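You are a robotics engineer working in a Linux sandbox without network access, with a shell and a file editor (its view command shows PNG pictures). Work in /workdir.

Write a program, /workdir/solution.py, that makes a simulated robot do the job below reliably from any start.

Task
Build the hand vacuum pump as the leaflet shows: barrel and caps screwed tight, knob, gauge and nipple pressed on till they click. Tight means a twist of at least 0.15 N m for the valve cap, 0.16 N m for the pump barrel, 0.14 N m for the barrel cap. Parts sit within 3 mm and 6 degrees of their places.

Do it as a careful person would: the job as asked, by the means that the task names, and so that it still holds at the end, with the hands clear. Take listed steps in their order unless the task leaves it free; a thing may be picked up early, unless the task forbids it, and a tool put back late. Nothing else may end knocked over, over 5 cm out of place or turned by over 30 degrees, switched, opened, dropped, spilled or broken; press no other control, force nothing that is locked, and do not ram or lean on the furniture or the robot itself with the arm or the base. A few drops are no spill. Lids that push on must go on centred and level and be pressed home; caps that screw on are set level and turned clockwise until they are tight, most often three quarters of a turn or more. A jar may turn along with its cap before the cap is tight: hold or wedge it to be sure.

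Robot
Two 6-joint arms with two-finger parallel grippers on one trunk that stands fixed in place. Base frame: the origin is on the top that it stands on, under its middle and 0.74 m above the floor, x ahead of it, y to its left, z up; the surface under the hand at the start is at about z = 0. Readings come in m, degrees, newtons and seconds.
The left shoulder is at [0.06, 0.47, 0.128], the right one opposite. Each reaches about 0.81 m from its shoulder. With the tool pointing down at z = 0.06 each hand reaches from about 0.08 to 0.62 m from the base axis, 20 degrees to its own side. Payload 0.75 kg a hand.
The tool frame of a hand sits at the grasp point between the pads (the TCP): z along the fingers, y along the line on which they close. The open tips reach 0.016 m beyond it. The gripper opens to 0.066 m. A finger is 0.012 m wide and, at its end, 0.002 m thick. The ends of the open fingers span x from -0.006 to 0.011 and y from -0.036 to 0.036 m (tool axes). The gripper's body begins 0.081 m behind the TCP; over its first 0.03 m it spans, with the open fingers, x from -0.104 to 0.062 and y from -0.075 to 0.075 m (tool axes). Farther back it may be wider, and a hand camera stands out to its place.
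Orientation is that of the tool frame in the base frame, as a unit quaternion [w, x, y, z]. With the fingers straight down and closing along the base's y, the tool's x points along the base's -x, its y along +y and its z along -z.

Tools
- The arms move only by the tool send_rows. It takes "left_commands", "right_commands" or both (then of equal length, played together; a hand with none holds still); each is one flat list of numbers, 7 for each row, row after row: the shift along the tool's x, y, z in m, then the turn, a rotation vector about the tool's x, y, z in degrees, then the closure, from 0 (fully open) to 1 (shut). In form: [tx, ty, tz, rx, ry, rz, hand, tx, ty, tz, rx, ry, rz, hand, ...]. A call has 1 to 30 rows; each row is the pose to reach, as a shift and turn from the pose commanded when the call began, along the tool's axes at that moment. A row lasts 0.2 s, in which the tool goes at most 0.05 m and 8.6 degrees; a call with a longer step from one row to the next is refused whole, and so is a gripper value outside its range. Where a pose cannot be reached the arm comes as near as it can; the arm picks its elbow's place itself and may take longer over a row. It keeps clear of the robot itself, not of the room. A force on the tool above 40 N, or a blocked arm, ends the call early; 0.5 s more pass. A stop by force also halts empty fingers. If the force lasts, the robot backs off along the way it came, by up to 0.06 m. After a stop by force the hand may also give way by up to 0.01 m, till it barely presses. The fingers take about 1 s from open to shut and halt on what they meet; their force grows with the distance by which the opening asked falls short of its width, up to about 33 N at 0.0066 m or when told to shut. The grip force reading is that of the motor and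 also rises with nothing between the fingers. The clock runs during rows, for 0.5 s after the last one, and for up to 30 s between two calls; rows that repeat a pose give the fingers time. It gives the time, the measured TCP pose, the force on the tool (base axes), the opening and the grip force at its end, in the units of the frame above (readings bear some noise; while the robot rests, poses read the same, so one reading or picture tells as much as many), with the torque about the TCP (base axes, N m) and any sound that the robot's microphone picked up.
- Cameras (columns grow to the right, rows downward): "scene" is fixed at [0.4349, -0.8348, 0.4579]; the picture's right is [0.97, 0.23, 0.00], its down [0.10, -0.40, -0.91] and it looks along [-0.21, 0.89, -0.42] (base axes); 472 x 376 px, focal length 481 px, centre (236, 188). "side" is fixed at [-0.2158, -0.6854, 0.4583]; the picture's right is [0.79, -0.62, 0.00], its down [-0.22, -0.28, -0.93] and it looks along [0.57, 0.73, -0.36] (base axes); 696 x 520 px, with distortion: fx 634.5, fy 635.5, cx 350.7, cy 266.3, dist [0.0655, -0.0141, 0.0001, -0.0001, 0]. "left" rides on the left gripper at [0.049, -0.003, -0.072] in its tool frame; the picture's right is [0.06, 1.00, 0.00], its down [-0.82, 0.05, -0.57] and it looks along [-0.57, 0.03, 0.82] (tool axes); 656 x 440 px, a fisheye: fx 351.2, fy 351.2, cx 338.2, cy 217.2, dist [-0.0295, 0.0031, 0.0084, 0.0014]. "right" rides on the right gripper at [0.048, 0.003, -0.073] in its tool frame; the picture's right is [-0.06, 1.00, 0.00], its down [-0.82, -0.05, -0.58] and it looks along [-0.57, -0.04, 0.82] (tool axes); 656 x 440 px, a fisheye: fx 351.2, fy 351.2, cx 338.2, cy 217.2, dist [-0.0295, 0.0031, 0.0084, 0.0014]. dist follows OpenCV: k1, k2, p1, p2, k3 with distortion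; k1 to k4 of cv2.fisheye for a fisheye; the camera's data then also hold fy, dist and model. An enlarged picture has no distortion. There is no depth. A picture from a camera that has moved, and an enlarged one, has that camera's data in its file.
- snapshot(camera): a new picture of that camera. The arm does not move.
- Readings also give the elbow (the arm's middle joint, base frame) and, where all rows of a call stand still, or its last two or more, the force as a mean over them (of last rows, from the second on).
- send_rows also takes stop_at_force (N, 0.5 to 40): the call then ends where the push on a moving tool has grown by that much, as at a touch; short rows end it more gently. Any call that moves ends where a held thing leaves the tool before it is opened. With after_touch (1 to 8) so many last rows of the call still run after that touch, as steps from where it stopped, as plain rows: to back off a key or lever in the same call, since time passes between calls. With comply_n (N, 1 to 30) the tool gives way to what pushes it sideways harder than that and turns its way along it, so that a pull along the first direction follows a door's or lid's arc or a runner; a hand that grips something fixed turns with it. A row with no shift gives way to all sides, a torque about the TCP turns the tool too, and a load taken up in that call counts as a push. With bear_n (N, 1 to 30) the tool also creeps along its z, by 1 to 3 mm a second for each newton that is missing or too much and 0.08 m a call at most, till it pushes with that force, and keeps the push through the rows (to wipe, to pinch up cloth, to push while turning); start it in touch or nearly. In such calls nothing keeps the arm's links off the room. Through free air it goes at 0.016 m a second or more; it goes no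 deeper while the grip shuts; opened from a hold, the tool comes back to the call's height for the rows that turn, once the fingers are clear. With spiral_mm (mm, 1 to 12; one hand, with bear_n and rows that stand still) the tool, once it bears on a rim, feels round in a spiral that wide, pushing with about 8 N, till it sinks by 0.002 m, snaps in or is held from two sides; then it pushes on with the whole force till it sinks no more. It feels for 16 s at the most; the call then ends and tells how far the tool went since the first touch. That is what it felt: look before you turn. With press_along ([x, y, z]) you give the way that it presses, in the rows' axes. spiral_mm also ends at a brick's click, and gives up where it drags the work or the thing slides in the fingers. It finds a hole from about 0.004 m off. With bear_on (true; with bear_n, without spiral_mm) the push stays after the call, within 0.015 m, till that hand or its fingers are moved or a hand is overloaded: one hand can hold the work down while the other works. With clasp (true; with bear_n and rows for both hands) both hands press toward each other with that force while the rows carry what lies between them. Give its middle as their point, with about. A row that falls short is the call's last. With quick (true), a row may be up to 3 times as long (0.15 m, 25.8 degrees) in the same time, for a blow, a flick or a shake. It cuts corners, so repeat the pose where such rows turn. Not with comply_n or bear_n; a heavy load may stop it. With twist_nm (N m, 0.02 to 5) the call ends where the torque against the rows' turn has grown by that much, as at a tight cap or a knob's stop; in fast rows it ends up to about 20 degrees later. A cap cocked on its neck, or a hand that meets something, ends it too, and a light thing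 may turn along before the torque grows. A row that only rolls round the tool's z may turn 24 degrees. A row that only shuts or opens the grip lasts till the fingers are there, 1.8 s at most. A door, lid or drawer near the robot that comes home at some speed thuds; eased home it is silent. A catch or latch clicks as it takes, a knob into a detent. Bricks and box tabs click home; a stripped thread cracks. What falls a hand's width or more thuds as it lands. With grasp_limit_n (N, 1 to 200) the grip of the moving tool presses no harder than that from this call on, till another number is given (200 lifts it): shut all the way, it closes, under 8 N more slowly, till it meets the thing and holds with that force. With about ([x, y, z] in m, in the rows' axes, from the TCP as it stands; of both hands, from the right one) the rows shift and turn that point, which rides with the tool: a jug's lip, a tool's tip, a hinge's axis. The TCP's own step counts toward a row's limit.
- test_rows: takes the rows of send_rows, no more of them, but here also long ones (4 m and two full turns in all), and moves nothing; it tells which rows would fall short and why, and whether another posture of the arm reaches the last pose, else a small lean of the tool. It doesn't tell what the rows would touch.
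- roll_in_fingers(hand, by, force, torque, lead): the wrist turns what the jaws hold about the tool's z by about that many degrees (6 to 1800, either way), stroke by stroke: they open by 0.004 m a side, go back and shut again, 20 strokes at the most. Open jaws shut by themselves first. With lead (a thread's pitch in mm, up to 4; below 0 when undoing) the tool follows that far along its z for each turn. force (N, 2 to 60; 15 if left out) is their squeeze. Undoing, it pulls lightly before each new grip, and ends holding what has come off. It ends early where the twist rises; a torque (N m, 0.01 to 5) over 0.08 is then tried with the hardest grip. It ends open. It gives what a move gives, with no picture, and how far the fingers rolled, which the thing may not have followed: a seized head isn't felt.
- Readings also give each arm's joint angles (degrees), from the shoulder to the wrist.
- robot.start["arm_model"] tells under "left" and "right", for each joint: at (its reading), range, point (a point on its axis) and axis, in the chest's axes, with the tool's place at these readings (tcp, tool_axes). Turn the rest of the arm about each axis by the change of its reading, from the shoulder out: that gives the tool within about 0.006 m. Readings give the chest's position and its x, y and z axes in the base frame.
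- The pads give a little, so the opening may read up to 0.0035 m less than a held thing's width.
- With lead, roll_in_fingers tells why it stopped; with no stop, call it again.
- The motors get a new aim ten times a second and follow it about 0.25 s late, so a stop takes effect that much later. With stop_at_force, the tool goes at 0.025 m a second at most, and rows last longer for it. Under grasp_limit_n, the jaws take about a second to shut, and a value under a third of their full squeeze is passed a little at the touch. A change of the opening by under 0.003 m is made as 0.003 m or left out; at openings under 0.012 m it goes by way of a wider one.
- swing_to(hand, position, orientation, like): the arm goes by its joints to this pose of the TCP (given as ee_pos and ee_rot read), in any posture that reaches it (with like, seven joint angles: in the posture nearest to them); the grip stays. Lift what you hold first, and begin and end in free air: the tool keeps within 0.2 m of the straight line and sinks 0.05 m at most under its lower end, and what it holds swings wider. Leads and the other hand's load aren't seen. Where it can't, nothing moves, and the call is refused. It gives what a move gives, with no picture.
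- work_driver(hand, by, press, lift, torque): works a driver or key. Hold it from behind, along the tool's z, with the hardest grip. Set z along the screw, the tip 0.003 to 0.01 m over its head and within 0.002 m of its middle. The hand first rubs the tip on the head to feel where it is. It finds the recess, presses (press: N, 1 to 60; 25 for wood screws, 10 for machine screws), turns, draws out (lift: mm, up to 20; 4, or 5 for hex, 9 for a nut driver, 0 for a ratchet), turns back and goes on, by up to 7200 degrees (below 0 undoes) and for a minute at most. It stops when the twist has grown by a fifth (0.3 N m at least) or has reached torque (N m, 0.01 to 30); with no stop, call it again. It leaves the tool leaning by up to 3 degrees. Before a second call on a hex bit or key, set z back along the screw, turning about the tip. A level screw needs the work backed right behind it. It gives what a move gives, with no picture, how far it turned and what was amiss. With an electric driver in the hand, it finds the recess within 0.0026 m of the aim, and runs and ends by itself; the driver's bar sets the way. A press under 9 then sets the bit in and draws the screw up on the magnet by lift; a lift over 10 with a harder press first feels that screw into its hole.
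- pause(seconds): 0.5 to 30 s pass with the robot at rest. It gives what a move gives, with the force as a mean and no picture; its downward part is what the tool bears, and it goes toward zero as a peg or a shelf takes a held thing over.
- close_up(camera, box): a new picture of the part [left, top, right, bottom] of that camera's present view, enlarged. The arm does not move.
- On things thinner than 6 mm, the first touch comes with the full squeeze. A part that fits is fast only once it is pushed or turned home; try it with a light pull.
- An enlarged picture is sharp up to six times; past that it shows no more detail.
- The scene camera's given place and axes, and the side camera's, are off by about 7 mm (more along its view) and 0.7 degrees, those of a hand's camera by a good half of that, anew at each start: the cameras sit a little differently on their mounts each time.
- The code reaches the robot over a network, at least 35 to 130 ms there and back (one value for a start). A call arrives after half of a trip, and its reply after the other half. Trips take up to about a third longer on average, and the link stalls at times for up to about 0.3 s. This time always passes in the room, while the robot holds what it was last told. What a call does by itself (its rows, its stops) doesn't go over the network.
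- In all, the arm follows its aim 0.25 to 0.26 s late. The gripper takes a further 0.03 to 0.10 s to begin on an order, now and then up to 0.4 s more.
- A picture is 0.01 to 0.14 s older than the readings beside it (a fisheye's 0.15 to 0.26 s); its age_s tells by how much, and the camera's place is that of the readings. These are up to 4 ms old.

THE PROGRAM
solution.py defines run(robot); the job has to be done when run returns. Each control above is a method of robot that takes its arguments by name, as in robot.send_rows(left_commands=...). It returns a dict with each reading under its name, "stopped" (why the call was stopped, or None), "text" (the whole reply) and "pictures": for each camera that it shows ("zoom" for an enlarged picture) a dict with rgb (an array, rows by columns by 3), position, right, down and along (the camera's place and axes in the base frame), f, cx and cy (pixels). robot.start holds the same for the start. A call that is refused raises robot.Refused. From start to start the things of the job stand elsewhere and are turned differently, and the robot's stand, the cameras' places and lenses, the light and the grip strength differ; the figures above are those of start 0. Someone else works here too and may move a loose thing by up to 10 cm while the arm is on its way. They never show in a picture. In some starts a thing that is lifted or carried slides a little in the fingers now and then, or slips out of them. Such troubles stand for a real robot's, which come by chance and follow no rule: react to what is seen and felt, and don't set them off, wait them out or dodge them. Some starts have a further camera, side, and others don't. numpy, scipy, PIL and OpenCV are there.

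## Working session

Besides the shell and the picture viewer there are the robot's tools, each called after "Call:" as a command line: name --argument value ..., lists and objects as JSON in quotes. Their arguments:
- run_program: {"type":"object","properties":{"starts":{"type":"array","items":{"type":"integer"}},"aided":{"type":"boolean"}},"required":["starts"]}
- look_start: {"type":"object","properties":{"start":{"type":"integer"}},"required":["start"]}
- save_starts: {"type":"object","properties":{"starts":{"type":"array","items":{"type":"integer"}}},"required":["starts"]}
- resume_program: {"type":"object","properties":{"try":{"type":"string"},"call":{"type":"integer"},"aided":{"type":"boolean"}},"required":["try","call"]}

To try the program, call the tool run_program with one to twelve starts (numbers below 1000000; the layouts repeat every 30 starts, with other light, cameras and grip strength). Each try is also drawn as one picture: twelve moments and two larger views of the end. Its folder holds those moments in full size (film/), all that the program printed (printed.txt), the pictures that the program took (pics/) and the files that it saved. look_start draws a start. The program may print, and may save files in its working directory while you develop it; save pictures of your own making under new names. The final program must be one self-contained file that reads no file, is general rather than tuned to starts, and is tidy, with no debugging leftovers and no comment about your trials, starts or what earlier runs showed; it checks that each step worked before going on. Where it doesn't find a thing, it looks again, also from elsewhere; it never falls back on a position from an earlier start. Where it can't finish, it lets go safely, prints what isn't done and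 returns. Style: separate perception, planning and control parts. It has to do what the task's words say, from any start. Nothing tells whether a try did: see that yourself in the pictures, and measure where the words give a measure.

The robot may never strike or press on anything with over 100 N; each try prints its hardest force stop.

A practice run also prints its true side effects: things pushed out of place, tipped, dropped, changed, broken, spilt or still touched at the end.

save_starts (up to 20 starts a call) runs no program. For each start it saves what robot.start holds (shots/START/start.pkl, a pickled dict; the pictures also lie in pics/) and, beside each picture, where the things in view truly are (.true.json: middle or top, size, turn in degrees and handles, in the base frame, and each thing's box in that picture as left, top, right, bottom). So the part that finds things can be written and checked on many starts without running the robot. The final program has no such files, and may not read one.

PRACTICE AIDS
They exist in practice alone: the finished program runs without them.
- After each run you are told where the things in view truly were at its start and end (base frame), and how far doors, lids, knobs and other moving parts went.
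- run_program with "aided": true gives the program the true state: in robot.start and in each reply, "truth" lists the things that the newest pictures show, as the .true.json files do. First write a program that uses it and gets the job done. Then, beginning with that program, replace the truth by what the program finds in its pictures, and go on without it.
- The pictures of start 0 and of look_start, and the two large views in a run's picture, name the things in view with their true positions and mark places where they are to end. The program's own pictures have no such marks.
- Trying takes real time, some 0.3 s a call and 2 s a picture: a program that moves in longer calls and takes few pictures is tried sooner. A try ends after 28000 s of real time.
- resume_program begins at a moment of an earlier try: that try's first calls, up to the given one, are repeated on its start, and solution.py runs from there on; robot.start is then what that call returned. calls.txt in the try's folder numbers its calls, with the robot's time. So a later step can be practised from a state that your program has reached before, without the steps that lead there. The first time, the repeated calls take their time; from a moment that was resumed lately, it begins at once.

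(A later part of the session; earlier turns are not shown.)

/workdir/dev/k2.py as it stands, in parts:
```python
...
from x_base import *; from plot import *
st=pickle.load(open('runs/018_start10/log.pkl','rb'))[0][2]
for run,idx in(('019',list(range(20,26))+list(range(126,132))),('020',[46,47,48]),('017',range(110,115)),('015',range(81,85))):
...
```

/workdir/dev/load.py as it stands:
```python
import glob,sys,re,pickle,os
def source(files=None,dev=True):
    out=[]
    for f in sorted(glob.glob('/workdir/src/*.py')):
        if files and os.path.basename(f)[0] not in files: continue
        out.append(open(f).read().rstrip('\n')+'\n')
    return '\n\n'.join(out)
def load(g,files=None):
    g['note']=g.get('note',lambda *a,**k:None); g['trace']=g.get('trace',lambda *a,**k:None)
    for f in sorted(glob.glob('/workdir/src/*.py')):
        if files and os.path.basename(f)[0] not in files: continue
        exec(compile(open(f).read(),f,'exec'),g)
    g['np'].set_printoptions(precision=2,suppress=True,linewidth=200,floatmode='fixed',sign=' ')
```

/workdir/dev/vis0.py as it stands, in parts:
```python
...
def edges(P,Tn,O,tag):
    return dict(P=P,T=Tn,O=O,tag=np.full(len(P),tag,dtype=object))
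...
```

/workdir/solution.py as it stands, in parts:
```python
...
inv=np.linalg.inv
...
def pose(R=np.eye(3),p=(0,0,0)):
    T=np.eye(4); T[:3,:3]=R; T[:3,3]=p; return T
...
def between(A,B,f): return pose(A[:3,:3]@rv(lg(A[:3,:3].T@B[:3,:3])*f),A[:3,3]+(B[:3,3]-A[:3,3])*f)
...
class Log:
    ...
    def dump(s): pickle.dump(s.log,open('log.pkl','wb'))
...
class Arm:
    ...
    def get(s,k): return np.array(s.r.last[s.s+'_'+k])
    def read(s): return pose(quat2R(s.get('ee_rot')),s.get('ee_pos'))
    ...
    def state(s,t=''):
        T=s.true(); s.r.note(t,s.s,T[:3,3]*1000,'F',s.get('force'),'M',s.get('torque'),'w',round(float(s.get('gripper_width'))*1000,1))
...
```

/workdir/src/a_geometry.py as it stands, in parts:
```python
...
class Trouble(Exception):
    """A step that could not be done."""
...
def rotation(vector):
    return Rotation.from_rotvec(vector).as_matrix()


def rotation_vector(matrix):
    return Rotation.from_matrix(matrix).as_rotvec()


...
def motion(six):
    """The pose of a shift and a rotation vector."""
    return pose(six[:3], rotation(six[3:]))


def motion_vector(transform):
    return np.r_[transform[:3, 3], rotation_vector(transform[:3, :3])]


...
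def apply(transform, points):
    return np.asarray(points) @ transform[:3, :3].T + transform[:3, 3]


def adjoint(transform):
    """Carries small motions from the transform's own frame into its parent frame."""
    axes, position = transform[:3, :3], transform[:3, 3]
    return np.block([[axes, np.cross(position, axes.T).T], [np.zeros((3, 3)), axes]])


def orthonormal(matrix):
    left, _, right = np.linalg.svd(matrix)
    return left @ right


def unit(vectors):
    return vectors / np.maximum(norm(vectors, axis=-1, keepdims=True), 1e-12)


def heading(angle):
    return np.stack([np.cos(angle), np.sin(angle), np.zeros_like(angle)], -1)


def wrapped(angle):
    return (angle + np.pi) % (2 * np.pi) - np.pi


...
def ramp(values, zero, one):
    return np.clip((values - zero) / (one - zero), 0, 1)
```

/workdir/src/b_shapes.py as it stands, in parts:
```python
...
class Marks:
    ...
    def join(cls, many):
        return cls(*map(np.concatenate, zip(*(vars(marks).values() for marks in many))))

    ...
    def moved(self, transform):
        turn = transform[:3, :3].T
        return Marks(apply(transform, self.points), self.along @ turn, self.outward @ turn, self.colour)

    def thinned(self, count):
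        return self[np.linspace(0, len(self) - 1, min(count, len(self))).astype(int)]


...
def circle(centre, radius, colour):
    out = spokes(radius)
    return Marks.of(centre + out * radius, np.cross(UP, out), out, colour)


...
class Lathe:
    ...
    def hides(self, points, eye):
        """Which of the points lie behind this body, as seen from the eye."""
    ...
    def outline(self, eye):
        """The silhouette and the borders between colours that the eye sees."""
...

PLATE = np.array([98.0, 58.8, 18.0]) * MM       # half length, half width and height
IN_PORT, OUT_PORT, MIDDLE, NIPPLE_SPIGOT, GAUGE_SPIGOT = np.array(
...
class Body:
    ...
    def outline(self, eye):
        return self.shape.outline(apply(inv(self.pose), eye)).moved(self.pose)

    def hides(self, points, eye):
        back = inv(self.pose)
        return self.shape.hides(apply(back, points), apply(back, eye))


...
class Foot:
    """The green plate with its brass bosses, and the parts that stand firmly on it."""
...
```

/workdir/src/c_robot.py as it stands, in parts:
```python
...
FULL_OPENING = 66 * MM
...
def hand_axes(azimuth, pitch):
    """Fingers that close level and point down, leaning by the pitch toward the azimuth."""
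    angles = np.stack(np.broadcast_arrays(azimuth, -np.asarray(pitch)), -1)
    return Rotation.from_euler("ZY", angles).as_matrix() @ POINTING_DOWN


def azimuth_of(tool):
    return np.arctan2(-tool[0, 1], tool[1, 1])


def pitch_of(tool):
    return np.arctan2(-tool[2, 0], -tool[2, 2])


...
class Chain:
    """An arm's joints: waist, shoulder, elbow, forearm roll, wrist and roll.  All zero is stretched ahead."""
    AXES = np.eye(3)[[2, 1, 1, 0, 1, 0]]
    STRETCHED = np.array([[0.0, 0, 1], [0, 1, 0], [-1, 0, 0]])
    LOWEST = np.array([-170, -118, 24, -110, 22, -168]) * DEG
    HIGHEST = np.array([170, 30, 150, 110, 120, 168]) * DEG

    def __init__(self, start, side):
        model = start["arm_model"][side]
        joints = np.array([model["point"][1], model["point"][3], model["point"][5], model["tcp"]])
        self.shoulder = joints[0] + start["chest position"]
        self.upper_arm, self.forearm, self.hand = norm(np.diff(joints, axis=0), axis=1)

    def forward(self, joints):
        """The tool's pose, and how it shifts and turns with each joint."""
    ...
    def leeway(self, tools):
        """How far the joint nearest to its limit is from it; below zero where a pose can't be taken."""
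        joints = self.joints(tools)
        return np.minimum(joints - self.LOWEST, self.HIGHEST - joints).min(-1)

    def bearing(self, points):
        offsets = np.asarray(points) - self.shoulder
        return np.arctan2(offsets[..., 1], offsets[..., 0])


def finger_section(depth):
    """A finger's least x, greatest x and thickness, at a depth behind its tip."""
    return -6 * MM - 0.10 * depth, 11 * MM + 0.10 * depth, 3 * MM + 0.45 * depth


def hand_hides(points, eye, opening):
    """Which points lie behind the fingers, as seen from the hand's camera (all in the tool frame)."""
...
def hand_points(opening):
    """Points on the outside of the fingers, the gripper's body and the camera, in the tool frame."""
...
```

View /workdir/dev/img/a.png

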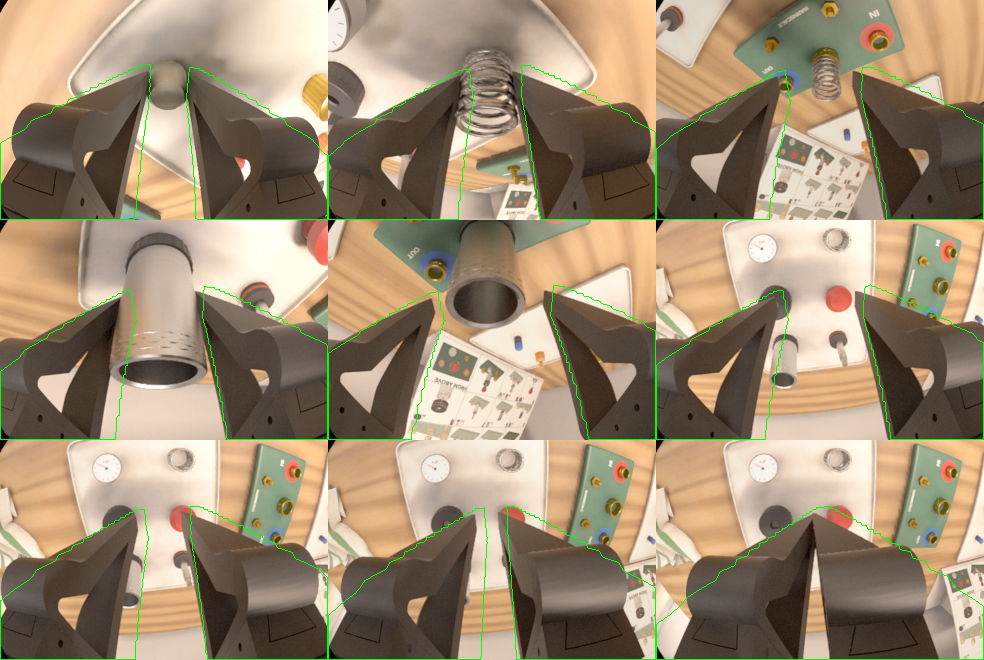

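```bash
cd /workdir; python3 - <<'E'
import re
s=open('src/c_robot.py').read()
s=s.replace("LOWEST = np.array([-170, -118, 24, -110, 22, -168]) * DEG","LOWEST = np.array([-170, -150, 24, -110, 22, -168]) * DEG").replace("HIGHEST = np.array([170, 30, 150, 110, 120, 168]) * DEG","HIGHEST = np.array([170, -12, 150, 110, 120, 168]) * DEG")
s=s.replace("    return -6 * MM - 0.10 * depth, 11 * MM + 0.10 * depth, 3 * MM + 0.45 * depth","    knuckle = 7 * MM * (depth > 72 * MM)\n    return -6 * MM - 0.1 * depth, 11 * MM + 0.1 * depth + knuckle, 3 * MM + 0.45 * depth")
open('src/c_robot.py','w').write(s)
E
cat > src/d_perception.py <<'E'
# ======================================================================================
# Perception
# ======================================================================================

def likeness(colour, rgb):
    """How much picture values look like a named colour, from 0 to 1."""
    red, green, blue = np.moveaxis(rgb, -1, 0)
    total = red + green + blue + 24
    if colour == "green":
        return ramp((green - red) / total, -0.03, 0) * ramp((green - blue) / total, -0.04, 0)
    if colour == "red":
        return ramp((red - 2 * green + blue) / total, 0.08, 0.16) * ramp((red - blue) / total, 0.05, 0.1)
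    if colour == "blue":
        return ramp((blue - green) / total, 0.02, 0.06) * ramp((blue - red) / total, 0.02, 0.06)
    if colour == "brass":
        return ramp((green - blue) / total, 0.12, 0.2) * ramp((red - green) / total, -0.03, 0.02)
    return np.ones_like(total)


def sample(image, pixels):
    values = cv2.remap(image, pixels.reshape(-1, pixels.shape[-2], 2).astype(np.float32), None, cv2.INTER_LINEAR)
    return values.reshape(pixels.shape[:-1] + image.shape[2:])


class View:
    """A picture of a hand's camera.  The calibration gives it the poses of its tool and its camera."""

    def __init__(self, picture, side, joints, read_tool, opening):
        self.rgb = picture["rgb"].astype(np.float32)
        self.side, self.joints, self.opening = side, joints, opening
        axes = orthonormal(np.array([picture["right"], picture["down"], picture["along"]]).T)
        self.mount = inv(read_tool) @ pose(picture["position"], axes)
        self.focus = np.array([picture["f"], picture.get("fy", picture["f"])])
        self.centre = np.array([picture["cx"], picture["cy"]]) - 0.5
        self.size = np.array(self.rgb.shape[1::-1])
        self.fisheye = np.r_[1, picture["dist"]] if picture.get("model") == "fisheye" else None
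        self.tool = self.camera = None

    @property
    def eye(self):
        return self.camera[:3, 3]

    def pixels(self, points):
        local = apply(inv(self.camera), points)
        if self.fisheye is None:
            return local[..., :2] / np.maximum(local[..., 2:], 1e-4) * self.focus + self.centre
        aside = np.maximum(norm(local[..., :2], axis=-1, keepdims=True), 1e-9)
        angle = np.minimum(np.arctan2(aside, local[..., 2:]), 1.4)
        return local[..., :2] / aside * angle * np.polyval(self.fisheye[::-1], angle ** 2) * self.focus + self.centre

    def shows(self, points, blockers=()):
        """Which points are in the picture and behind neither the fingers nor one of the blockers."""
        pixels, back = self.pixels(points), inv(self.tool)
        shown = ((pixels > 3) & (pixels < self.size - 4)).all(-1)
        shown[shown] = ~hand_hides(apply(back, points[shown]), apply(back, self.eye), self.opening)
        for blocker in blockers:
            shown[shown] = ~blocker.hides(points[shown], self.eye)
        return shown

    def crossings(self, marks):
        """The pixels of outline points, and the outward ways across the outline in the picture."""
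        pixels = self.pixels(marks.points)
        across = unit(self.pixels(marks.points + 1e-4 * marks.along) - pixels)[:, ::-1] * [1, -1]
        outward = self.pixels(marks.points + 1e-4 * marks.outward) - pixels
        return pixels, across * np.where((outward * across).sum(1, keepdims=True) < 0, -1, 1)

    def edges_across(self, pixels, across, colours, reach):
        """The offsets and strengths of the edges within reach of each point, on its way across."""
        grain = max(1.0, reach / 10)
        offsets = np.arange(-np.ceil(reach / grain) - 3, np.ceil(reach / grain) + 3.1, 0.5) * grain
        path = pixels[:, None] + offsets[:, None] * across[:, None]
        aside = (across[:, ::-1] * [grain, -grain])[:, None]
        rgb = sum(sample(self.rgb, path + k * aside) for k in (-1, 0, 1)) / 3
        light = (rgb / 255) ** 2.2
        change = norm(light[:, 7:-3] - light[:, 3:-7], axis=2)
        before, peak, after = change[:, :-2], change[:, 1:-1], change[:, 2:]
        inside, outside = rgb[:, 2:-10], rgb[:, 10:-2]
        contrast = norm(rgb[:, 8:-4] - rgb[:, 4:-8], axis=2)
        strength = contrast / (contrast + 8 + 0.1 * (inside + outside).mean(2))
        for colour in set(colours) & {"green", "red", "blue", "brass"}:
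            own = colours == colour
            strength[own] *= likeness(colour, inside[own]) * (1 - 0.9 * likeness(colour, outside[own]))
        is_edge = (peak >= before) & (peak > after)
        refined = grain / 4 * (before - after) / np.minimum(before - 2 * peak + after, -1e-9)
        return offsets[6:-6] + refined * is_edge, strength ** 2 * is_edge


@dataclass
class Fit:
    pose: np.ndarray
    information: np.ndarray     # about small motions in the fitted thing's own frame
    support: float              # the share of its visible outline that has an edge under it
    length: int                 # the number of outline points in view


def fit_outline(view, thing, guess, prior, reaches, blockers=()):
    """Moves a thing from a guessed pose till its outline lies on the picture's edges.
    The prior is the guess's covariance; the edges are sought within ever shorter reaches."""
    fitted, stiffness = guess, inv(prior)
    for reach in reaches:
        marks = thing.outline(apply(inv(fitted), view.eye))
        marks = marks[view.shows(apply(fitted, marks.points), blockers)].thinned(600)
        if len(marks) < 12:
            return Fit(guess, stiffness, 0.0, 0)
        placed = marks.moved(fitted)
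        pixels, across = view.crossings(placed)
        slopes = np.stack([((view.pixels(placed.points + 1e-5 * axis) - pixels) * across).sum(1) / 1e-5
                           for axis in fitted[:3, :3].T], 1)
        slopes = np.hstack([slopes, np.cross(marks.points, slopes)])
        reach = max(2.5, reach * view.focus[0] / np.median(norm(placed.points - view.eye, axis=1)))
        offsets, strengths = view.edges_across(pixels, across, marks.colour, reach)
        so_far, change = motion_vector(inv(guess) @ fitted), np.zeros(6)
        for spread in np.geomspace(reach / 2, reach / 4, 5):
            weights = strengths * np.exp(-0.5 * ((offsets - (slopes @ change)[:, None]) / spread) ** 2)
            total = weights.sum(1)
            wanted, trust = (weights * offsets).sum(1) / (total + 1e-9), total / (total + 0.05)
            weighted = slopes.T * trust / (2 * spread) ** 2
            information = weighted @ slopes + stiffness
            change = np.linalg.solve(information, weighted @ wanted - stiffness @ so_far)
        fitted = fitted @ motion(change)
    trace('fit', view=view, pixels=view.pixels(apply(fitted, marks.points)), trust=trust, colour=marks.colour)  #DEV
    return Fit(fitted, information, trust.mean(), len(marks))


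def spread_of(shifts, turns):
    """A covariance from spreads in mm and in degrees."""
    return np.diag(np.r_[np.broadcast_to(shifts, 3) * MM, np.broadcast_to(turns, 3) * DEG] ** 2)


class Ground:
    """A view, carried onto a level plane under its camera."""

    def __init__(self, view, height, cell):
        self.view, self.height, self.cell = view, height, cell
        reach = 1.5 * (view.eye[2] - height)
        self.origin = view.eye[:2] - reach
        steps = np.arange(0, 2 * reach, cell)
        x, y = np.meshgrid(self.origin[0] + steps, self.origin[1] + steps)
        self.points = np.stack([x, y, np.full_like(x, height)], -1)
        self.pixels = view.pixels(self.points)
        every = max(1, round(4 * MM / cell))
        shown = view.shows(self.points[::every, ::every]).astype(np.float32)
        self.shown = cv2.resize(shown, x.shape, interpolation=cv2.INTER_NEAREST)
        self.rgb = sample(view.rgb, self.pixels)

    def colour(self, name):
        return likeness(name, self.rgb) * self.shown


def search_foot(view):
    """Rough poses of the foot, by its green plate and its two rings, the likelier one first."""
    ground = Ground(view, PLATE[2], 4 * MM)
    green, rings = ground.colour("green"), ground.colour("red") - ground.colour("blue")
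    x, y = np.meshgrid(*[np.arange(-33, 34) * ground.cell] * 2)
    best = []
    for yaw in np.arange(0, 360, 5) * DEG:
        local = np.stack([x, y, 0 * x], -1) @ rotation(UP * yaw)
        beyond = (abs(local) - PLATE)[..., :2].max(-1)
        on_in, on_out = (norm(local - site, axis=-1) < Foot.RING for site, _ in Foot.RINGS)
        plate, border = (beyond < 0) & ~on_in & ~on_out, (beyond > 0) & (beyond < 16 * MM)
        score = (cv2.filter2D(green, -1, 1.5 * plate - border, borderType=cv2.BORDER_CONSTANT)
                 - cv2.filter2D(ground.shown, -1, 0.5 * plate, borderType=cv2.BORDER_CONSTANT)
                 + cv2.filter2D(rings, -1, 3.0 * on_in - 3.0 * on_out, borderType=cv2.BORDER_CONSTANT))
        cell = np.unravel_index(score.argmax(), score.shape)
        best.append((score[cell] / plate.sum(), yaw, ground.points[cell] * [1, 1, 0]))
    score, yaw, position = max(best, key=lambda entry: entry[0])
    note('search_foot', view.side, round(float(score), 2), position, yaw / DEG)  #DEV
    return [pose(position, rotation(UP * angle)) for angle in (yaw, yaw + np.pi)] if score > 0.3 else []


class Calibration:
    """A Kalman filter over each arm's joint offsets, each camera's place on its hand, and the foot's pose."""
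    JOINTS = {"left": slice(0, 6), "right": slice(12, 18)}
    MOUNT = {"left": slice(6, 12), "right": slice(18, 24)}
    FOOT = slice(24, 27)

    def __init__(self, chains):
        self.chains = chains
        arm = np.r_[np.array([0.7, 0.7, 0.9, 2.2, 2.2, 2.2]) * DEG, [3.5 * MM] * 3, [0.35 * DEG] * 3]
        self.state, self.covariance = np.zeros(27), np.diag(np.r_[arm, arm, 1, 1, 1] ** 2)

    def offsets(self, side):
        return self.state[self.JOINTS[side]]

    @property
    def foot(self):
        x, y, yaw = self.state[self.FOOT]
        return pose((x, y, 0), rotation(UP * yaw))

    def place(self, view):
        view.tool = self.chains[view.side].forward(view.joints + self.offsets(view.side))[0]
        view.camera = view.tool @ motion(self.state[self.MOUNT[view.side]]) @ view.mount
        return view

    def loosen_foot(self, shift, turn):
        self.covariance[self.FOOT, self.FOOT] += np.diag([shift, shift, turn]) ** 2

    def sensitivity(self, view):
        """How the foot seems to move, in its own frame, with each error of the state."""
        tool, jacobian = self.chains[view.side].forward(view.joints + self.offsets(view.side))
        back, result = inv(self.foot), np.zeros((6, len(self.state)))
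        result[:, self.JOINTS[view.side]] = -adjoint(back @ pose(tool[:3, 3])) @ jacobian
        result[:, self.MOUNT[view.side]] = -adjoint(back @ tool)
        result[np.ix_([0, 1, 5], range(24, 27))] = back[:3, :3]
        return result

    def doubt(self, view):
        """The covariance of where the foot will appear in this view."""
        sensitivity = self.sensitivity(view)
        return sensitivity @ self.covariance @ sensitivity.T

    def update(self, view, fit):
        """Takes in a fit of the foot.  One that is far from what was expected tells that the foot has moved."""
        seen, noise = inv(view.camera) @ fit.pose, inv(fit.information) + spread_of(0.3, 0.17)
        miss = motion_vector(inv(self.foot) @ fit.pose)
        surprise = miss @ np.linalg.solve(self.doubt(view) + noise, miss)
        note('foot', view.side, 'support %.2f n %d' % (fit.support, fit.length), 'miss', miss[:3] / MM, miss[3:] / DEG, 'surprise %.0f' % surprise)  #DEV
        if surprise > 40:
            self.loosen_foot(2 * norm(miss[:2]), 2 * abs(miss[5]))
            self.state[self.FOOT] += [*(fit.pose - self.foot)[:2, 3], miss[5]]
        for joints in self.JOINTS.values():
            self.covariance[joints, joints] += np.eye(6) * (0.02 * DEG) ** 2
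        before = self.state.copy()
        for _ in range(4):
            sensitivity = self.sensitivity(view)
            miss = motion_vector(inv(self.foot) @ self.place(view).camera @ seen)
            gain = self.covariance @ sensitivity.T @ inv(self.doubt(view) + noise)
            self.state = before + gain @ (miss + sensitivity @ (self.state - before))
        self.covariance = self.covariance - gain @ sensitivity @ self.covariance
        self.place(view)
E
cat > src/f_control.py <<'E'
# ======================================================================================
# Control
# ======================================================================================

class Arm:
    """Moves one arm.  Tool poses are the true ones; only the rows are in the frame of the readings."""
    SLACK = np.array([0.33, 0.62, 0.42, 0.1, 0.1, 0.22]) * DEG      # how far friction holds each joint back
    STIFFNESS = np.array([265, 265, 227, 60, 60, 10.4])             # N m per radian

    def __init__(self, robot, side, calibration):
        self.robot, self.side, self.calibration = robot, side, calibration
        self.chain = calibration.chains[side]
        self.sounds = []
        self.take_in(robot.start)
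        self.command = self.read_tool
        self.closure = float(np.clip(1 - self.opening / FULL_OPENING, 0, 1))

    def take_in(self, reply):
        w, x, y, z = reply[f"{self.side}_ee_rot"]
        self.read_tool = pose(reply[f"{self.side}_ee_pos"], Rotation.from_quat([x, y, z, w]).as_matrix())
        self.read_joints = self.chain.joints(self.read_tool)
        self.opening = reply[f"{self.side}_gripper_width"]
        self.twist = np.dot(reply[f"{self.side}_torque"], self.read_tool[:3, 2])
        self.force = np.array(reply[f"{self.side}_force"])  #DEV
        if reply.get("heard"):
            self.sounds.append(str(reply["heard"]))

    @property
    def joints(self):
        return self.read_joints + self.calibration.offsets(self.side)

    @property
    def tool(self):
        return self.chain.forward(self.joints)[0]

    def view(self, picture):
        return self.calibration.place(View(picture, self.side, self.read_joints, self.read_tool, self.opening))

    def look(self):
        return self.view(self.robot.snapshot(camera=self.side)["pictures"][self.side])

    def look_closely(self, view, points):
        """An enlarged picture of the part of the present view in which these points lie."""
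        pixels = view.pixels(points)
        size = np.clip(1.25 * np.ptp(pixels, axis=0).max(), 110, view.size[1])
        corner = np.clip((pixels.min(0) + pixels.max(0) - size) / 2, 0, view.size - size)
        box = [int(value) for value in (*corner, *(corner + size))]
        return self.view(self.robot.close_up(camera=self.side, box=box)["pictures"]["zoom"])

    def send(self, commands, **options):
        """Plays poses as rows, in as many calls as it takes.  Gives the reason of a stop, or None."""
        rows = []
        for first, last in zip([self.command, *commands], commands):
            shift, turn = np.split(motion_vector(inv(first) @ last), 2)
            only_rolls = norm(turn[:2]) < 0.1 * DEG and norm(shift) < 0.5 * MM
            count = int(max(norm(shift) / 0.045, norm(turn) / ((23 if only_rolls else 8.3) * DEG))) + 1
            rows += [between(first, last, (k + 1) / count) for k in range(count)]
        for batch in (rows[k:k + 30] for k in range(0, len(rows), 30)):
            steps = [motion_vector(inv(self.command) @ row) for row in batch]
            numbers = [float(value) for six in steps for value in (*six[:3], *six[3:] / DEG, self.closure)]
            try:
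                reply = self.robot.send_rows(**{f"{self.side}_commands": numbers}, **options)
            except self.robot.Refused as refusal:
                raise Trouble(f"a move was refused: {refusal}")
            self.take_in(reply)
            self.command = self.read_tool if reply["stopped"] else batch[-1]
            if reply["stopped"]:
                return reply["stopped"]
        return None

    def follow(self, tools, free=True, push=0.0, **options):
        """Goes through poses, leading each joint by its slack and by what a push downward (N) bends it.
        In free air, what is left of the error corrects the belief about the commanded pose."""
        path = np.vstack([self.joints, self.chain.joints(np.array(tools))])
        if abs(np.diff(path, axis=0)).max() > 90 * DEG:
            raise Trouble("the arm can't follow this path")
        lead = np.clip(np.diff(path, axis=0) * len(tools) / (0.04 * DEG), -1, 1) * self.SLACK
        bend = self.chain.forward(path[-1])[1][2] * -push / self.STIFFNESS
        commands = path[1:] + lead + bend - self.calibration.offsets(self.side)
        expected = self.read_joints
        for command in commands:
            expected = np.clip(expected, command - self.SLACK, command + self.SLACK)
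        stop = self.send([self.chain.forward(command)[0] for command in commands], **options)
        if free and not stop:
            self.command = self.chain.forward(commands[-1] + 0.6 * (self.read_joints - expected))[0]
        return stop

    def glide(self, goal, step=4 * MM, **options):
        """Goes slowly and straight to a pose nearby."""
        start = self.tool
        shift, turn = np.split(motion_vector(inv(start) @ goal), 2)
        count = int(max(norm(shift), 0.1 * norm(turn)) / step) + 1
        stop = self.follow([between(start, goal, (k + 1) / count) for k in range(count)], **options)
        note('   glide', self.side, (self.tool - goal)[:3, 3] / MM, rotation_vector(self.tool[:3, :3] @ goal[:3, :3].T) / DEG, 'z %.1f' % (self.tool[2, 3] / MM), 'F', self.force, stop or '')  #DEV
        return stop

    def set_opening(self, opening):
        self.closure = float(np.clip(1 - opening / FULL_OPENING, 0, 1))
        self.send([self.command])

    def shut(self):
        self.set_opening(0)
E
cat > src/e_planning.py <<'E'
# ======================================================================================
# Planning
# ======================================================================================

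def hand_poses(positions, azimuths, pitches):
    axes = hand_axes(np.ravel(azimuths), pitches)
    positions = np.reshape(positions, (-1, 3))
    poses = np.tile(np.eye(4), (max(len(axes), len(positions)), 1, 1))
    poses[:, :3, :3], poses[:, :3, 3] = axes, positions
    return poses


def spread_over(tools, points):
    """Points of the tool frame in the base frame, for each of several tool poses."""
    return np.einsum("nij,kj->nki", tools[:, :3, :3], points) + tools[:, None, :3, 3]


def headroom(tools, points, obstacles, margin):
    """For each pose: how far the points stay above the table and above the obstacles that they pass within
    a margin.  Obstacles are upright cylinders, as rows of x, y, radius and top."""
    placed = spread_over(tools, points)
    room = placed[..., 2].min(1) - TRAY_FLOOR
    for x, y, radius, top in obstacles:
        over = np.hypot(placed[..., 0] - x, placed[..., 1] - y) < radius + np.reshape(margin, (-1, 1))
        room = np.minimum(room, np.where(over, placed[..., 2] - top, np.inf).min(1))
    return room


def overhang(tools, points):
    """How far ahead a stand like the leaflet's, which leans back, would have to begin to clear the points."""
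    placed = spread_over(tools, points)
    return (placed[..., 0] - 0.7 * placed[..., 2]).max(1)


def plan_route(chain, start, goal, points, obstacles, step=30 * MM):
    """Poses from start to goal: up, over what is in the way, and down, on the shortest of several detours."""
    ends = np.array([[*tool[:3, 3], wrapped(azimuth_of(tool) - chain.bearing(tool[:3, 3])), pitch_of(tool)]
                     for tool in (start, goal)])
    difference = ends[1] - ends[0]
    routes = []
    for detour in itertools.product((0, -0.05, 0.05, -0.11, 0.11, -0.2, 0.2), repeat=2):
        length = norm(difference[:3]) + 1.5 * norm(detour)
        shares = np.linspace(0, 1, int(max(length / step, norm(difference[3:]) / (6 * DEG))) + 3)
        bulge = np.sin(np.pi * shares)
        path = ends[0] + shares[:, None] * difference
        path[:, :2] += bulge[:, None] * detour
        tools = hand_poses(path[:, :3], path[:, 3] + chain.bearing(path[:, :3]), path[:, 4])
        margin = 4 * MM + 14 * MM * np.minimum(1, 3 * bulge)
        needed = np.maximum(0, margin - headroom(tools, points, obstacles, margin))
        rise = np.maximum(np.maximum.reduce([needed, np.r_[needed[1:], 0], np.r_[0, needed[:-1]]]), 0)
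        rise = np.minimum(np.maximum.accumulate(rise), np.maximum.accumulate(rise[::-1])[::-1])
        tools[:, 2, 3] += rise
        shortfall = max(0, min(0, chain.leeway(start)) - chain.leeway(tools).min())
        routes.append((length + 2 * rise.max() + 10 * shortfall, shortfall, tools))
        if len(routes) == 1 and not shortfall and rise.max() < 0.05:
            break
    _, shortfall, tools = min(routes, key=lambda route: route[0])
    if shortfall > 8 * DEG:
        raise Trouble("no way for the arm was found")
    return [*tools[0 if tools[0, 2, 3] > start[2, 3] + MM else 1:-1], tools[-1], goal]


def share_in_view(view, tools, points):
    """For each tool pose, the share of the points that the camera of this view would show."""
    local = np.einsum("nji,nkj->nki", tools[:, :3, :3], points - tools[:, None, :3, 3])
    return view.shows(apply(view.tool, local)).mean(1)


def plan_lookout(chain, view, points, turn, pitch, heights, obstacles):
    """A pose that shows the points well, turned by that much from the arm's bearing; or None."""
    middle = points.mean(0)
    steps = np.arange(-0.28, 0.15, 0.035)
    way = heading(chain.bearing(middle))
    positions = np.array([middle * [1, 1, 0] + way * ahead + np.cross(UP, way) * aside + UP * height
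                          for ahead in steps for aside in np.arange(-0.175, 0.18, 0.035) for height in heights])
    tools = hand_poses(positions, chain.bearing(positions) + turn, pitch)
    hand = hand_points(view.opening)
    tools = tools[(chain.leeway(tools) > 3 * DEG) & (overhang(tools, hand) < points[:, 0].max())]
    tools = tools[headroom(tools, hand, obstacles, 20 * MM) > 20 * MM] if len(tools) else tools
    if not len(tools):
        return None
    shares = share_in_view(view, tools, points)
    best = np.argmax(shares - 1.5 * norm(tools[:, :3, 3] - middle, axis=1))
    return tools[best] if shares[best] > 0.6 else None
E
sed -i 's/^PLATE = np.array/TRAY_FLOOR = 4 * MM\nPLATE = np.array/' src/b_shapes.py
cat > src/g_job.py <<'E'
# ======================================================================================
# The job
# ======================================================================================

class Builder:
    def __init__(self, robot):
        self.calibration = Calibration({side: Chain(robot.start, side) for side in SIDES})
        self.arms = {side: Arm(robot, side, self.calibration) for side in SIDES}
        self.lenses = {side: self.arms[side].view(robot.start["pictures"][side]) for side in SIDES}
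        self.foot = Foot()

    def obstacles(self):
        return np.zeros((0, 4))

    def move(self, arm, goal):
        route = plan_route(arm.chain, arm.tool, goal, hand_points(arm.opening), self.obstacles())
        arm.follow(route)
        note('move', arm.side, goal[:3, 3] / MM, len(route), (arm.tool - goal)[:3, 3] / MM)  #DEV

    def park(self, arm):
        outward = np.sign(arm.chain.shoulder[1])
        self.move(arm, pose(arm.chain.shoulder * [1, 1, 0] + [0.25, 0.06 * outward, 0.24], hand_axes(0.2 * outward, 0)))

    def sweep(self, arm):
        """Views of the arm's half of the table."""
        outward = np.sign(arm.chain.shoulder[1])
        for y in (0.06, 0.17, 0.28, 0.39, 0.50):
            self.move(arm, pose((0.28, y * outward, 0.23), hand_axes(-outward * np.pi / 2, -8 * DEG)))
            yield arm.look()

    def see_foot(self, view, blockers=()):
        """Updates the calibration from the foot in this view, wherever it stands; tells if it was seen."""
        prior = 4 * self.calibration.doubt(view) + spread_of(2, 0.3)
        fit = fit_outline(view, self.foot, self.calibration.foot, prior, np.array([8, 4, 2, 1, 0.5]) * MM, blockers)
        if fit.support < 0.55 or prior[0, 0] > 0.1:
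            note('foot lost', fit.support, fit.length)  #DEV
            prior = prior + spread_of((20, 20, 0), (0, 0, 10))
            fits = [fit_outline(view, self.foot, guess, prior, np.array([20, 12, 8, 4, 2, 1, 0.5]) * MM, blockers)
                    for guess in search_foot(view)]
            note('  fits', [(round(f.support, 2), f.length) for f in fits])  #DEV
            fit = max(fits, key=lambda fit: fit.support, default=fit)
        if fit.support < 0.55 or fit.length < 150:
            return False
        self.calibration.update(view, fit)
        return True

    def calibrate(self, arm):
        corners = np.array(list(itertools.product((-1, -0.5, 0, 0.5, 1), (-1, 0, 1), [1]))) * PLATE
        for turn, pitch in ((-135, 0), (-70, -12), (0, 25), (0, -15), (70, 12), (135, 0)):
            tool = plan_lookout(arm.chain, self.lenses[arm.side], apply(self.calibration.foot, corners),
                                turn * DEG, pitch * DEG, (0.15, 0.2, 0.25), self.obstacles())
            if tool is not None:
                self.move(arm, tool)
                self.see_foot(arm.look())
            else: note('no lookout', turn, pitch)  #DEV
        c = self.calibration; note('state', arm.side, c.offsets(arm.side) / DEG, c.state[c.MOUNT[arm.side]][:3] / MM, c.state[c.MOUNT[arm.side]][3:] / DEG, 'sd', np.sqrt(np.diag(c.covariance))[c.MOUNT[arm.side]][:3] / MM, 'foot', c.state[24:26] / MM, c.state[26] / DEG)  #DEV

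    def survey(self):
        self.park(self.arms["left"])
        views = []
        for side in ("right", "left"):
            arm = self.arms[side]
            for view in self.sweep(arm):
                views.append(view)
                if self.calibration.covariance[24, 24] > 0.1:
                    self.see_foot(view)
            self.calibrate(arm)
            self.park(arm)
        for view in views: trace('survey', view=self.calibration.place(view))  #DEV
        trace('calibration', state=self.calibration.state)  #DEV


def run(robot):
    Builder(robot).survey()
E
cat > dev/harness.py <<'E'


# ---------------- development harness (not part of the final program) ----------------
import pickle as _pickle, time as _time, traceback as _traceback
np.set_printoptions(precision=2, suppress=True, linewidth=220, floatmode='fixed', sign=' ')
_LOG, _TRACE, _FILE = [], [], []
def note(*a):
    if not _FILE: _FILE.append(open('notes.txt', 'w'))
    print(f'[{len(_LOG) - 1}]', *a, file=_FILE[0], flush=True)
def trace(kind, **k):
    if 'view' in k:
        v = k.pop('view'); k['view'] = {n: x for n, x in vars(v).items() if n != 'rgb'}
    _TRACE.append((kind, len(_LOG) - 1, k))
_view_init = View.__init__
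def _view_init2(self, picture, *a):
    _view_init(self, picture, *a); self.call = picture.get('call', 0)
View.__init__ = _view_init2
class _Log:
    def __init__(s, robot):
        s.r = robot; s.start = robot.start; s.Refused = robot.Refused; _LOG.append(('start', {}, s.strip(robot.start)))
    def strip(s, r):
        o = {k: v for k, v in r.items() if k != 'pictures'}
        o['pictures'] = {c: {k: v for k, v in p.items() if k != 'rgb'} for c, p in r.get('pictures', {}).items()}
        return o
    def __getattr__(s, n):
        f = getattr(s.r, n)
        def g(**k):
            t = _time.time(); r = f(**k); o = s.strip(r); o['real'] = _time.time() - t; _LOG.append((n, k, o))
            for p in r.get('pictures', {}).values(): p['call'] = len(_LOG) - 1
            extra = [l for l in r['text'].split('\n') if l and not l.startswith(('time_s', 'left_', 'right_', 'chest', 'left j', 'right j'))]
            if extra and n not in ('snapshot', 'close_up'): note(n, '>>', ' | '.join(extra))
            return r
        return g
def truth(name):
    for n, k, r in _LOG[::-1]:
        if 'truth' in r and r['pictures']:
            return [(t['centre'], t.get('yaw'), t.get('tilt'), t['foot_top_z']) for t in r['truth'] if t['name'] == name]
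_run = run
def run(robot):
    t = _time.time()
    try: _run(_Log(robot))
    except Exception: note(_traceback.format_exc()); print('CRASH')
    finally:
        note('END real %.0f s, cpu %.0f s, sim %s' % (_time.time() - t, _time.process_time(), [r['time_s'] for n, k, r in _LOG if 'time_s' in r][-1]))
        _pickle.dump((_LOG, _TRACE), open('log.pkl', 'wb'))
E
cat > dev/build.py <<'E'
import sys; sys.path.insert(0,'/workdir/dev')
import load,re
s=load.source()
if 'final' in sys.argv:
    s='\n'.join(l for l in s.split('\n') if not l.endswith('#DEV'))
else:
    s+=open('/workdir/dev/harness.py').read()
    for a in sys.argv[1:]: s+='\n'+open(a).read()
compile(s,'solution.py','exec')
open('/workdir/solution.py','w').write(s); print(len(s.split('\n')),'lines')
E
python3 dev/build.py; cat dev/last.sh
```

```text
1019 lines
d=$(ls -d /workdir/runs/* | tail -1); cut -c1-${1:-240} $d/notes.txt
```

Call:
run_program --starts '[40]' --aided true

```text
start 40: the program ran to its end; ended at 95 s after 49 calls; force stops 0; side effects: none; picture: runs/021_start40/film.png
truly, at the start (base frame, m): pump foot middle [0.344, -0.006, 0.018], turned -7.0 degrees; air filter middle [0.267, 0.214, 0.017], turned -90.0 degrees; inlet valve middle [0.355, 0.213, 0.017], turned -90.0 degrees; outlet valve middle [0.443, 0.213, 0.017], turned -90.0 degrees; piston spring middle [0.27, -0.182, 0.025], turned -90.0 degrees; piston middle [0.446, -0.182, 0.041], turned -90.0 degrees; valve cap middle [0.326, 0.462, 0.015], turned -173.0 degrees; valve cap middle [0.356, 0.309, 0.019], turned -90.0 degrees; pump barrel middle [0.446, -0.278, 0.049], turned -90.0 degrees; barrel cap middle [0.358, -0.278, 0.014], turned -90.0 degrees; pump knob middle [0.358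, -0.182, 0.021], turned -90.0 degrees; vacuum gauge middle [0.27, -0.278, 0.019], turned -90.0 degrees; hose nipple middle [0.444, 0.309, 0.021], turned -90.0 degrees; pump barrel tray middle [0.37, -0.23, 0.006], turned -90.0 degrees; pump valve tray middle [0.368, 0.261, 0.006], turned -90.0 degrees; hand pump leaflet middle [0.627, 0.31, 0.133], turned -90.0 degrees
truly, at the end (base frame, m): pump foot middle [0.344, -0.006, 0.018], turned -7.0 degrees; air filter middle [0.267, 0.214, 0.017], turned -90.0 degrees; inlet valve middle [0.355, 0.213, 0.017], turned -90.0 degrees; outlet valve middle [0.443, 0.213, 0.017], turned -90.0 degrees; piston spring middle [0.27, -0.182, 0.025], turned -90.0 degrees; piston middle [0.446, -0.182, 0.041], turned -90.0 degrees; valve cap middle [0.326, 0.462, 0.015], turned -173.0 degrees; valve cap middle [0.356, 0.309, 0.019], turned -90.0 degrees; pump barrel middle [0.446, -0.278, 0.049], turned -90.0 degrees; barrel cap middle [0.358, -0.278, 0.014], turned -90.0 degrees; pump knob middle [0.358, -0.182, 0.021], turned -90.0 degrees; vacuum gauge middle [0.27, -0.278, 0.019], turned -90.0 degrees; hose nipple middle [0.444, 0.309, 0.021], turned -90.0 degrees; dishcloth middle [0.323, -0.57, 0.018], its own corners [[0.313, -0.483, 0.003], [0.255, -0.606, 0.001], [0.365, -0.666, 0.001], [0.408, -0.456, 0.001]], 29% lying open; pump valve tray middle [0.368, 0.261, 0.006], turned -90.0 degrees; pump barrel tray middle [0.37, -0.23, 0.006], turned -90.0 degrees
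```

```bash
cd /workdir; bash dev/last.sh
```

```text
[1] move left [ 310.10  530.10  240.00] 10 [ 0.50  0.60 -2.60]
[2] move right [280.00 -60.00 230.00] 16 [-0.10  1.60 -4.80]
[3] foot lost 0.0019789139918467823 600
[3] search_foot right 0.79 [ 0.35 -0.01  0.00] 350.0
[3]   fits [(np.float64(0.68), 600), (np.float64(0.23), 600)]
[3] foot right support 0.68 n 600 miss [349.13 -10.58   5.30] [-0.96 -1.30 -7.88] surprise 3
[4] move right [ 280.00 -170.00  230.00] 6 [ 0.13  0.81  4.15]
[6] move right [ 280.00 -280.00  230.00] 6 [ 1.64 -0.24  1.35]
[8] move right [ 280.00 -390.00  230.00] 6 [-1.51 -4.23 -0.42]
[10] move right [ 280.00 -500.00  230.00] 7 [-2.34  1.45 -2.00]
[13] move right [292.66 -13.43 150.00] 41 [ 1.96 -4.09 -4.85]
[14] foot right support 0.58 n 600 miss [ 4.87 -0.57  0.06] [-0.77 -0.42  0.21] surprise 2
[15] move right [ 264.65    6.00  150.00] 14 [ 0.68 -0.40 -3.07]
[16] foot right support 0.63 n 600 miss [-0.58 -0.19 -0.31] [-0.22  0.14  0.00] surprise 1
[17] move right [288.45 -89.19 150.00] 16 [-0.05  2.38 -2.45]
[18] foot lost 0.5142686119830339 600
[18] search_foot right 0.98 [ 0.34 -0.00  0.00] 355.0
[18]   fits [(np.float64(0.51), 600), (np.float64(0.18), 600)]
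[19] move right [ 270.45 -119.20  150.00] 9 [ 0.34 -1.71 -0.91]
[20] foot right support 0.56 n 600 miss [ 0.49 -0.01  0.59] [ 0.04  0.17  0.37] surprise 4
[21] move right [366.47 -95.55 200.00] 15 [-0.89 -0.21 -1.14]
[22] foot right support 0.59 n 600 miss [ 0.54 -0.85 -0.88] [ 0.30  0.19  0.14] surprise 5
[23] move right [353.99 -48.24 150.00] 14 [ 3.64  2.49  1.60]
[24] foot lost 0.5329037528339131 576
[24] search_foot right 0.69 [ 0.34 -0.00  0.00] 355.0
[24]   fits [(np.float64(0.53), 576), (np.float64(0.2), 600)]
[24] state right [-0.01 -0.00  0.29  1.83 -1.02 -0.32] [-0.06 -2.15  2.63] [ 0.13  0.28 -0.01] sd [ 0.34  0.42  1.37] foot [341.99  -0.22] -6.944822709030265
[26] move right [ 310.10 -529.90  240.00] 25 [-1.84  0.50 -7.63]
[27] move left [ 280.00   60.00  230.00] 18 [ 1.50  0.30 -2.40]
[29] move left [ 280.00  170.00  230.00] 6 [ 2.10 -3.00 -3.00]
[31] move left [ 280.00  280.00  230.00] 6 [ 0.00 -0.50  1.00]
[33] move left [ 280.00  390.00  230.00] 6 [-0.00  2.10  1.00]
[35] move left [ 280.00  500.00  230.00] 7 [ 0.00 -0.60 -1.00]
[37] move left [ 384.03   65.79  150.00] 18 [-1.53  3.91 -4.80]
[38] foot left support 0.57 n 600 miss [ 4.84 -0.54  2.28] [ 0.47 -1.11 -3.68] surprise 3
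[39] move left [ 328.13   27.12  150.00] 13 [ 0.31  0.84 -2.28]
[40] foot left support 0.67 n 600 miss [-2.37  0.93  1.15] [ 0.29 -0.31  0.02] surprise 2
[41] move left [ 322.08  104.85  150.00] 16 [ 1.91 -0.98 -5.01]
[42] foot lost 0.5414605036067962 600
[42] search_foot left 0.89 [ 0.35  0.01  0.00] 350.0
[42]   fits [(np.float64(0.54), 600), (np.float64(0.15), 600)]
[43] move left [ 255.89  146.61  150.00] 9 [-0.88  1.51  1.80]
[44] foot left support 0.56 n 600 miss [-1.91 -1.82 -1.32] [ 0.54  0.21  0.00] surprise 10
[45] move left [ 221.32    0.83  150.00] 15 [-0.09  1.85 -0.68]
[46] foot left support 0.60 n 600 miss [-0.58  0.35  1.58] [ 0.23  0.13  0.08] surprise 9
[47] move left [268.72 -10.69 150.00] 14 [-0.61 -1.63 -1.35]
[48] foot left support 0.69 n 600 miss [ 0.40 -0.52 -0.15] [ 0.13  0.22  0.18] surprise 3
[48] state left [ 0.81 -0.00  0.45 -1.35 -0.36 -2.60] [-2.52  2.33  1.92] [ 0.33 -0.27 -0.07] sd [ 0.28  0.39  1.22] foot [347.23  -4.93] -7.153658689537373
[49] move left [ 310.10  530.10  240.00] 25 [-3.98 -0.94 -7.27]
[49] END real 71 s, cpu 6 s, sim 94.5
```

```bash
cd /workdir; cat > dev/an.py <<'E'
import sys; sys.path.insert(0,'/workdir/dev')
import load,pickle,glob,cv2
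TR=[]
def trace(kind,**k): TR.append((kind,k))
load.load(globals())
cv2.setLogLevel(0)
def rundir(n,start=None): return sorted(glob.glob(f'/workdir/runs/{int(n):03d}_start{start if start is not None else "*"}'))
def read(d): return pickle.load(open(d+'/log.pkl','rb'))
def mkview(d,v,off=0):
    V=View.__new__(View); V.__dict__.update(v); f=[x for x in glob.glob(f"{d}/pics/{v['call']+off:03d}_*.png") if v['call'] or v['side'] in x]
    V.rgb=cv2.imread(f[0])[:,:,::-1].astype(np.float32); return V
def truths(L,i=None):
    out={}
    for n,k,r in (L if i is None else L[i:i+1]):
        for t in r.get('truth',[]) or []: out[(t['name'],tuple(t['centre']))]=t
    return list(out.values())
def bgr(v,g=1): return ((v.rgb[:,:,::-1]/255)**g*255).astype(np.uint8).copy()
def drawfit(v,k,scale=1,im=None):
    if im is None: im=cv2.resize(bgr(v),None,fx=scale,fy=scale,interpolation=cv2.INTER_AREA if scale<1 else cv2.INTER_CUBIC)
    for p,a in zip(k['pixels'],k['trust']): cv2.circle(im,tuple(np.round((p+.5)*scale-.5).astype(int).tolist()),1 if scale>=1 else 0,(0,255,0) if a>.5 else (255,0,255),-1)
    return im
def sheet(ims,cols,name='a',size=None):
    if size: ims=[cv2.resize(i,size,interpolation=cv2.INTER_AREA) for i in ims]
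    h=max(i.shape[0] for i in ims); w=max(i.shape[1] for i in ims); ims=[cv2.copyMakeBorder(i,0,h-i.shape[0],0,w-i.shape[1],0) for i in ims]
    ims+=[ims[0]*0]*(-len(ims)%cols); cv2.imwrite(f'/workdir/dev/img/{name}.png',np.vstack([np.hstack(ims[k:k+cols]) for k in range(0,len(ims),cols)]))
def label(im,t): cv2.putText(im,str(t),(4,14),0,.45,(0,0,0),3); cv2.putText(im,str(t),(4,14),0,.45,(0,255,255),1); return im
E
cat > dev/t2.py <<'E'
from an import *
d=rundir(21)[0]; L,T=read(d); ims=[]
for c in(14,18,42,48):
    k=[k for kind,i,k in T if kind=='fit' and i==c][0]; v=mkview(d,k['view']); ims.append(drawfit(v,k))
    print(c,{c:(int((k['colour']==c).sum()),round(float(k['trust'][k['colour']==c].mean()),2)) for c in set(k['colour'].tolist())})
sheet(ims,2)
E
cd dev; python3 t2.py
```

```text
Traceback (most recent call last):
  File "/workdir/dev/t2.py", line 4, in <module>
    k=[k for kind,i,k in T if kind=='fit' and i==c][0]; v=mkview(d,k['view']); ims.append(drawfit(v,k))
                                                          ~~~~~~^^^^^^^^^^^^^
  File "/workdir/dev/an.py", line 11, in mkview
    V.rgb=cv2.imread(f[0])[:,:,::-1].astype(np.float32); return V
                     ~^^^
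IndexError: list index out of range
```

View /workdir/dev/img/a.png

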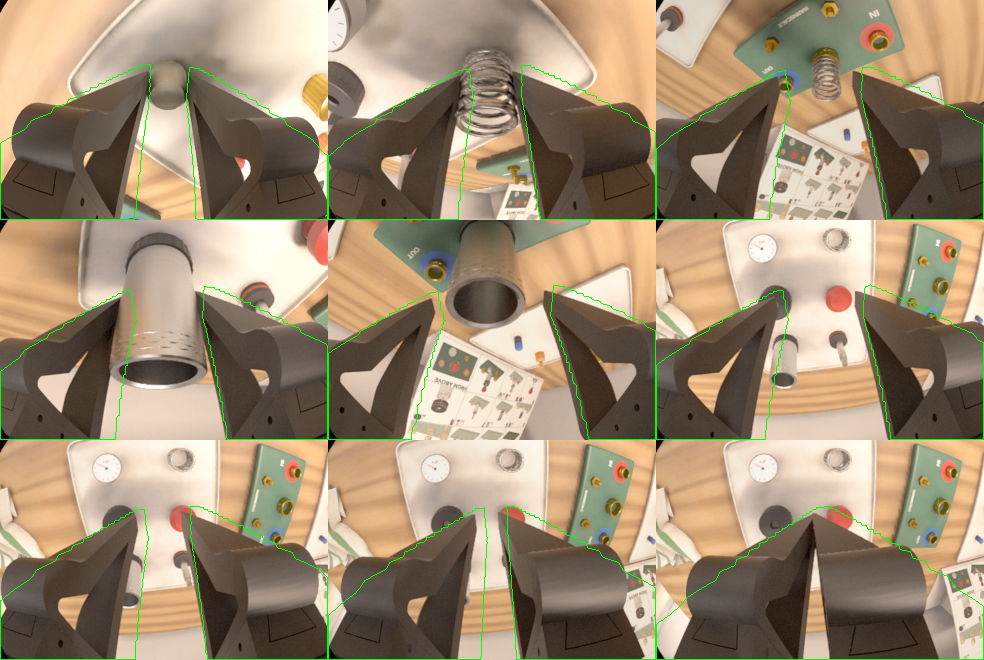

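```bash
cd /workdir; ls runs/021_start40/pics | grep png | tr '\n' ' '; head -20 runs/021_start40/calls.txt; cat runs/021_start40/pics/00[34]_right.json
```

```text
000_left.png 000_right.png 000_scene.png 000_side.png 004_right.png 006_right.png 008_right.png 011_right.png 013_right.png 017_right.png 020_right.png 022_right.png 025_right.png 027_right.png 030_right.png 036_left.png 038_left.png 040_left.png 043_left.png 045_left.png 048_left.png 050_left.png 053_left.png 055_left.png 058_left.png 060_left.png 1 2.6 s send_rows
2 6.5 s send_rows
3 6.7 s snapshot
4 9.4 s send_rows
5 9.5 s snapshot
6 11.5 s send_rows
7 11.7 s snapshot
8 13.5 s send_rows
9 13.6 s snapshot
10 15.6 s send_rows
11 15.7 s snapshot
12 22.4 s send_rows
13 25.2 s send_rows
14 25.4 s snapshot
15 28.9 s send_rows
16 29.1 s snapshot
17 33.0 s send_rows
18 33.1 s snapshot
19 36.4 s send_rows
20 36.5 s snapshot
{"position": [0.2766, -0.0946, 0.304], "right": [-0.9979, 0.0653, -0.0088], "down": [0.0545, 0.8913, 0.4502], "along": [0.0372, 0.4487, -0.8929], "f": 351.2, "cx": 338.2, "cy": 217.2, "fy": 351.2, "dist": [-0.0295, 0.0031, 0.0084, 0.0014], "model": "fisheye", "age_s": 0.171}
```

```bash
cd /workdir/dev; python3 - <<'E'
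s=open('an.py').read()
a=s.index("def read(d)"); b=s.index("def truths")
s=s[:a]+'''FILES={}
def read(d):
    L,T=pickle.load(open(d+'/log.pkl','rb'))
    fs=sorted(glob.glob(d+'/pics/*.png'),key=lambda f:int(f.split('/')[-1].split('_')[0])); fs=[f for f in fs if '/000_' not in f]
    calls=[i for i,(n,k,r) in enumerate(L) if i and r['pictures']]
    FILES[d]=dict(zip(calls[::-1],fs[::-1]))
    return L,T
def mkview(d,v):
    V=View.__new__(View); V.__dict__.update(v); f=FILES[d][v['call']] if v['call'] else f"{d}/pics/000_{v['side']}.png"
    V.rgb=cv2.imread(f)[:,:,::-1].astype(np.float32); return V
'''+s[b:]
open('an.py','w').write(s)
E
python3 t2.py
```

```text
14 {'green': (139, 0.88), 'blue': (86, 0.73), 'red': (40, 0.85), 'brass': (335, 0.38)}
18 {'green': (162, 0.66), 'blue': (53, 0.85), 'red': (55, 0.87), 'brass': (330, 0.33)}
42 {'green': (153, 0.61), 'blue': (55, 0.85), 'red': (60, 0.82), 'brass': (332, 0.41)}
48 {'green': (199, 0.89), 'red': (94, 0.89), 'brass': (307, 0.51)}
```

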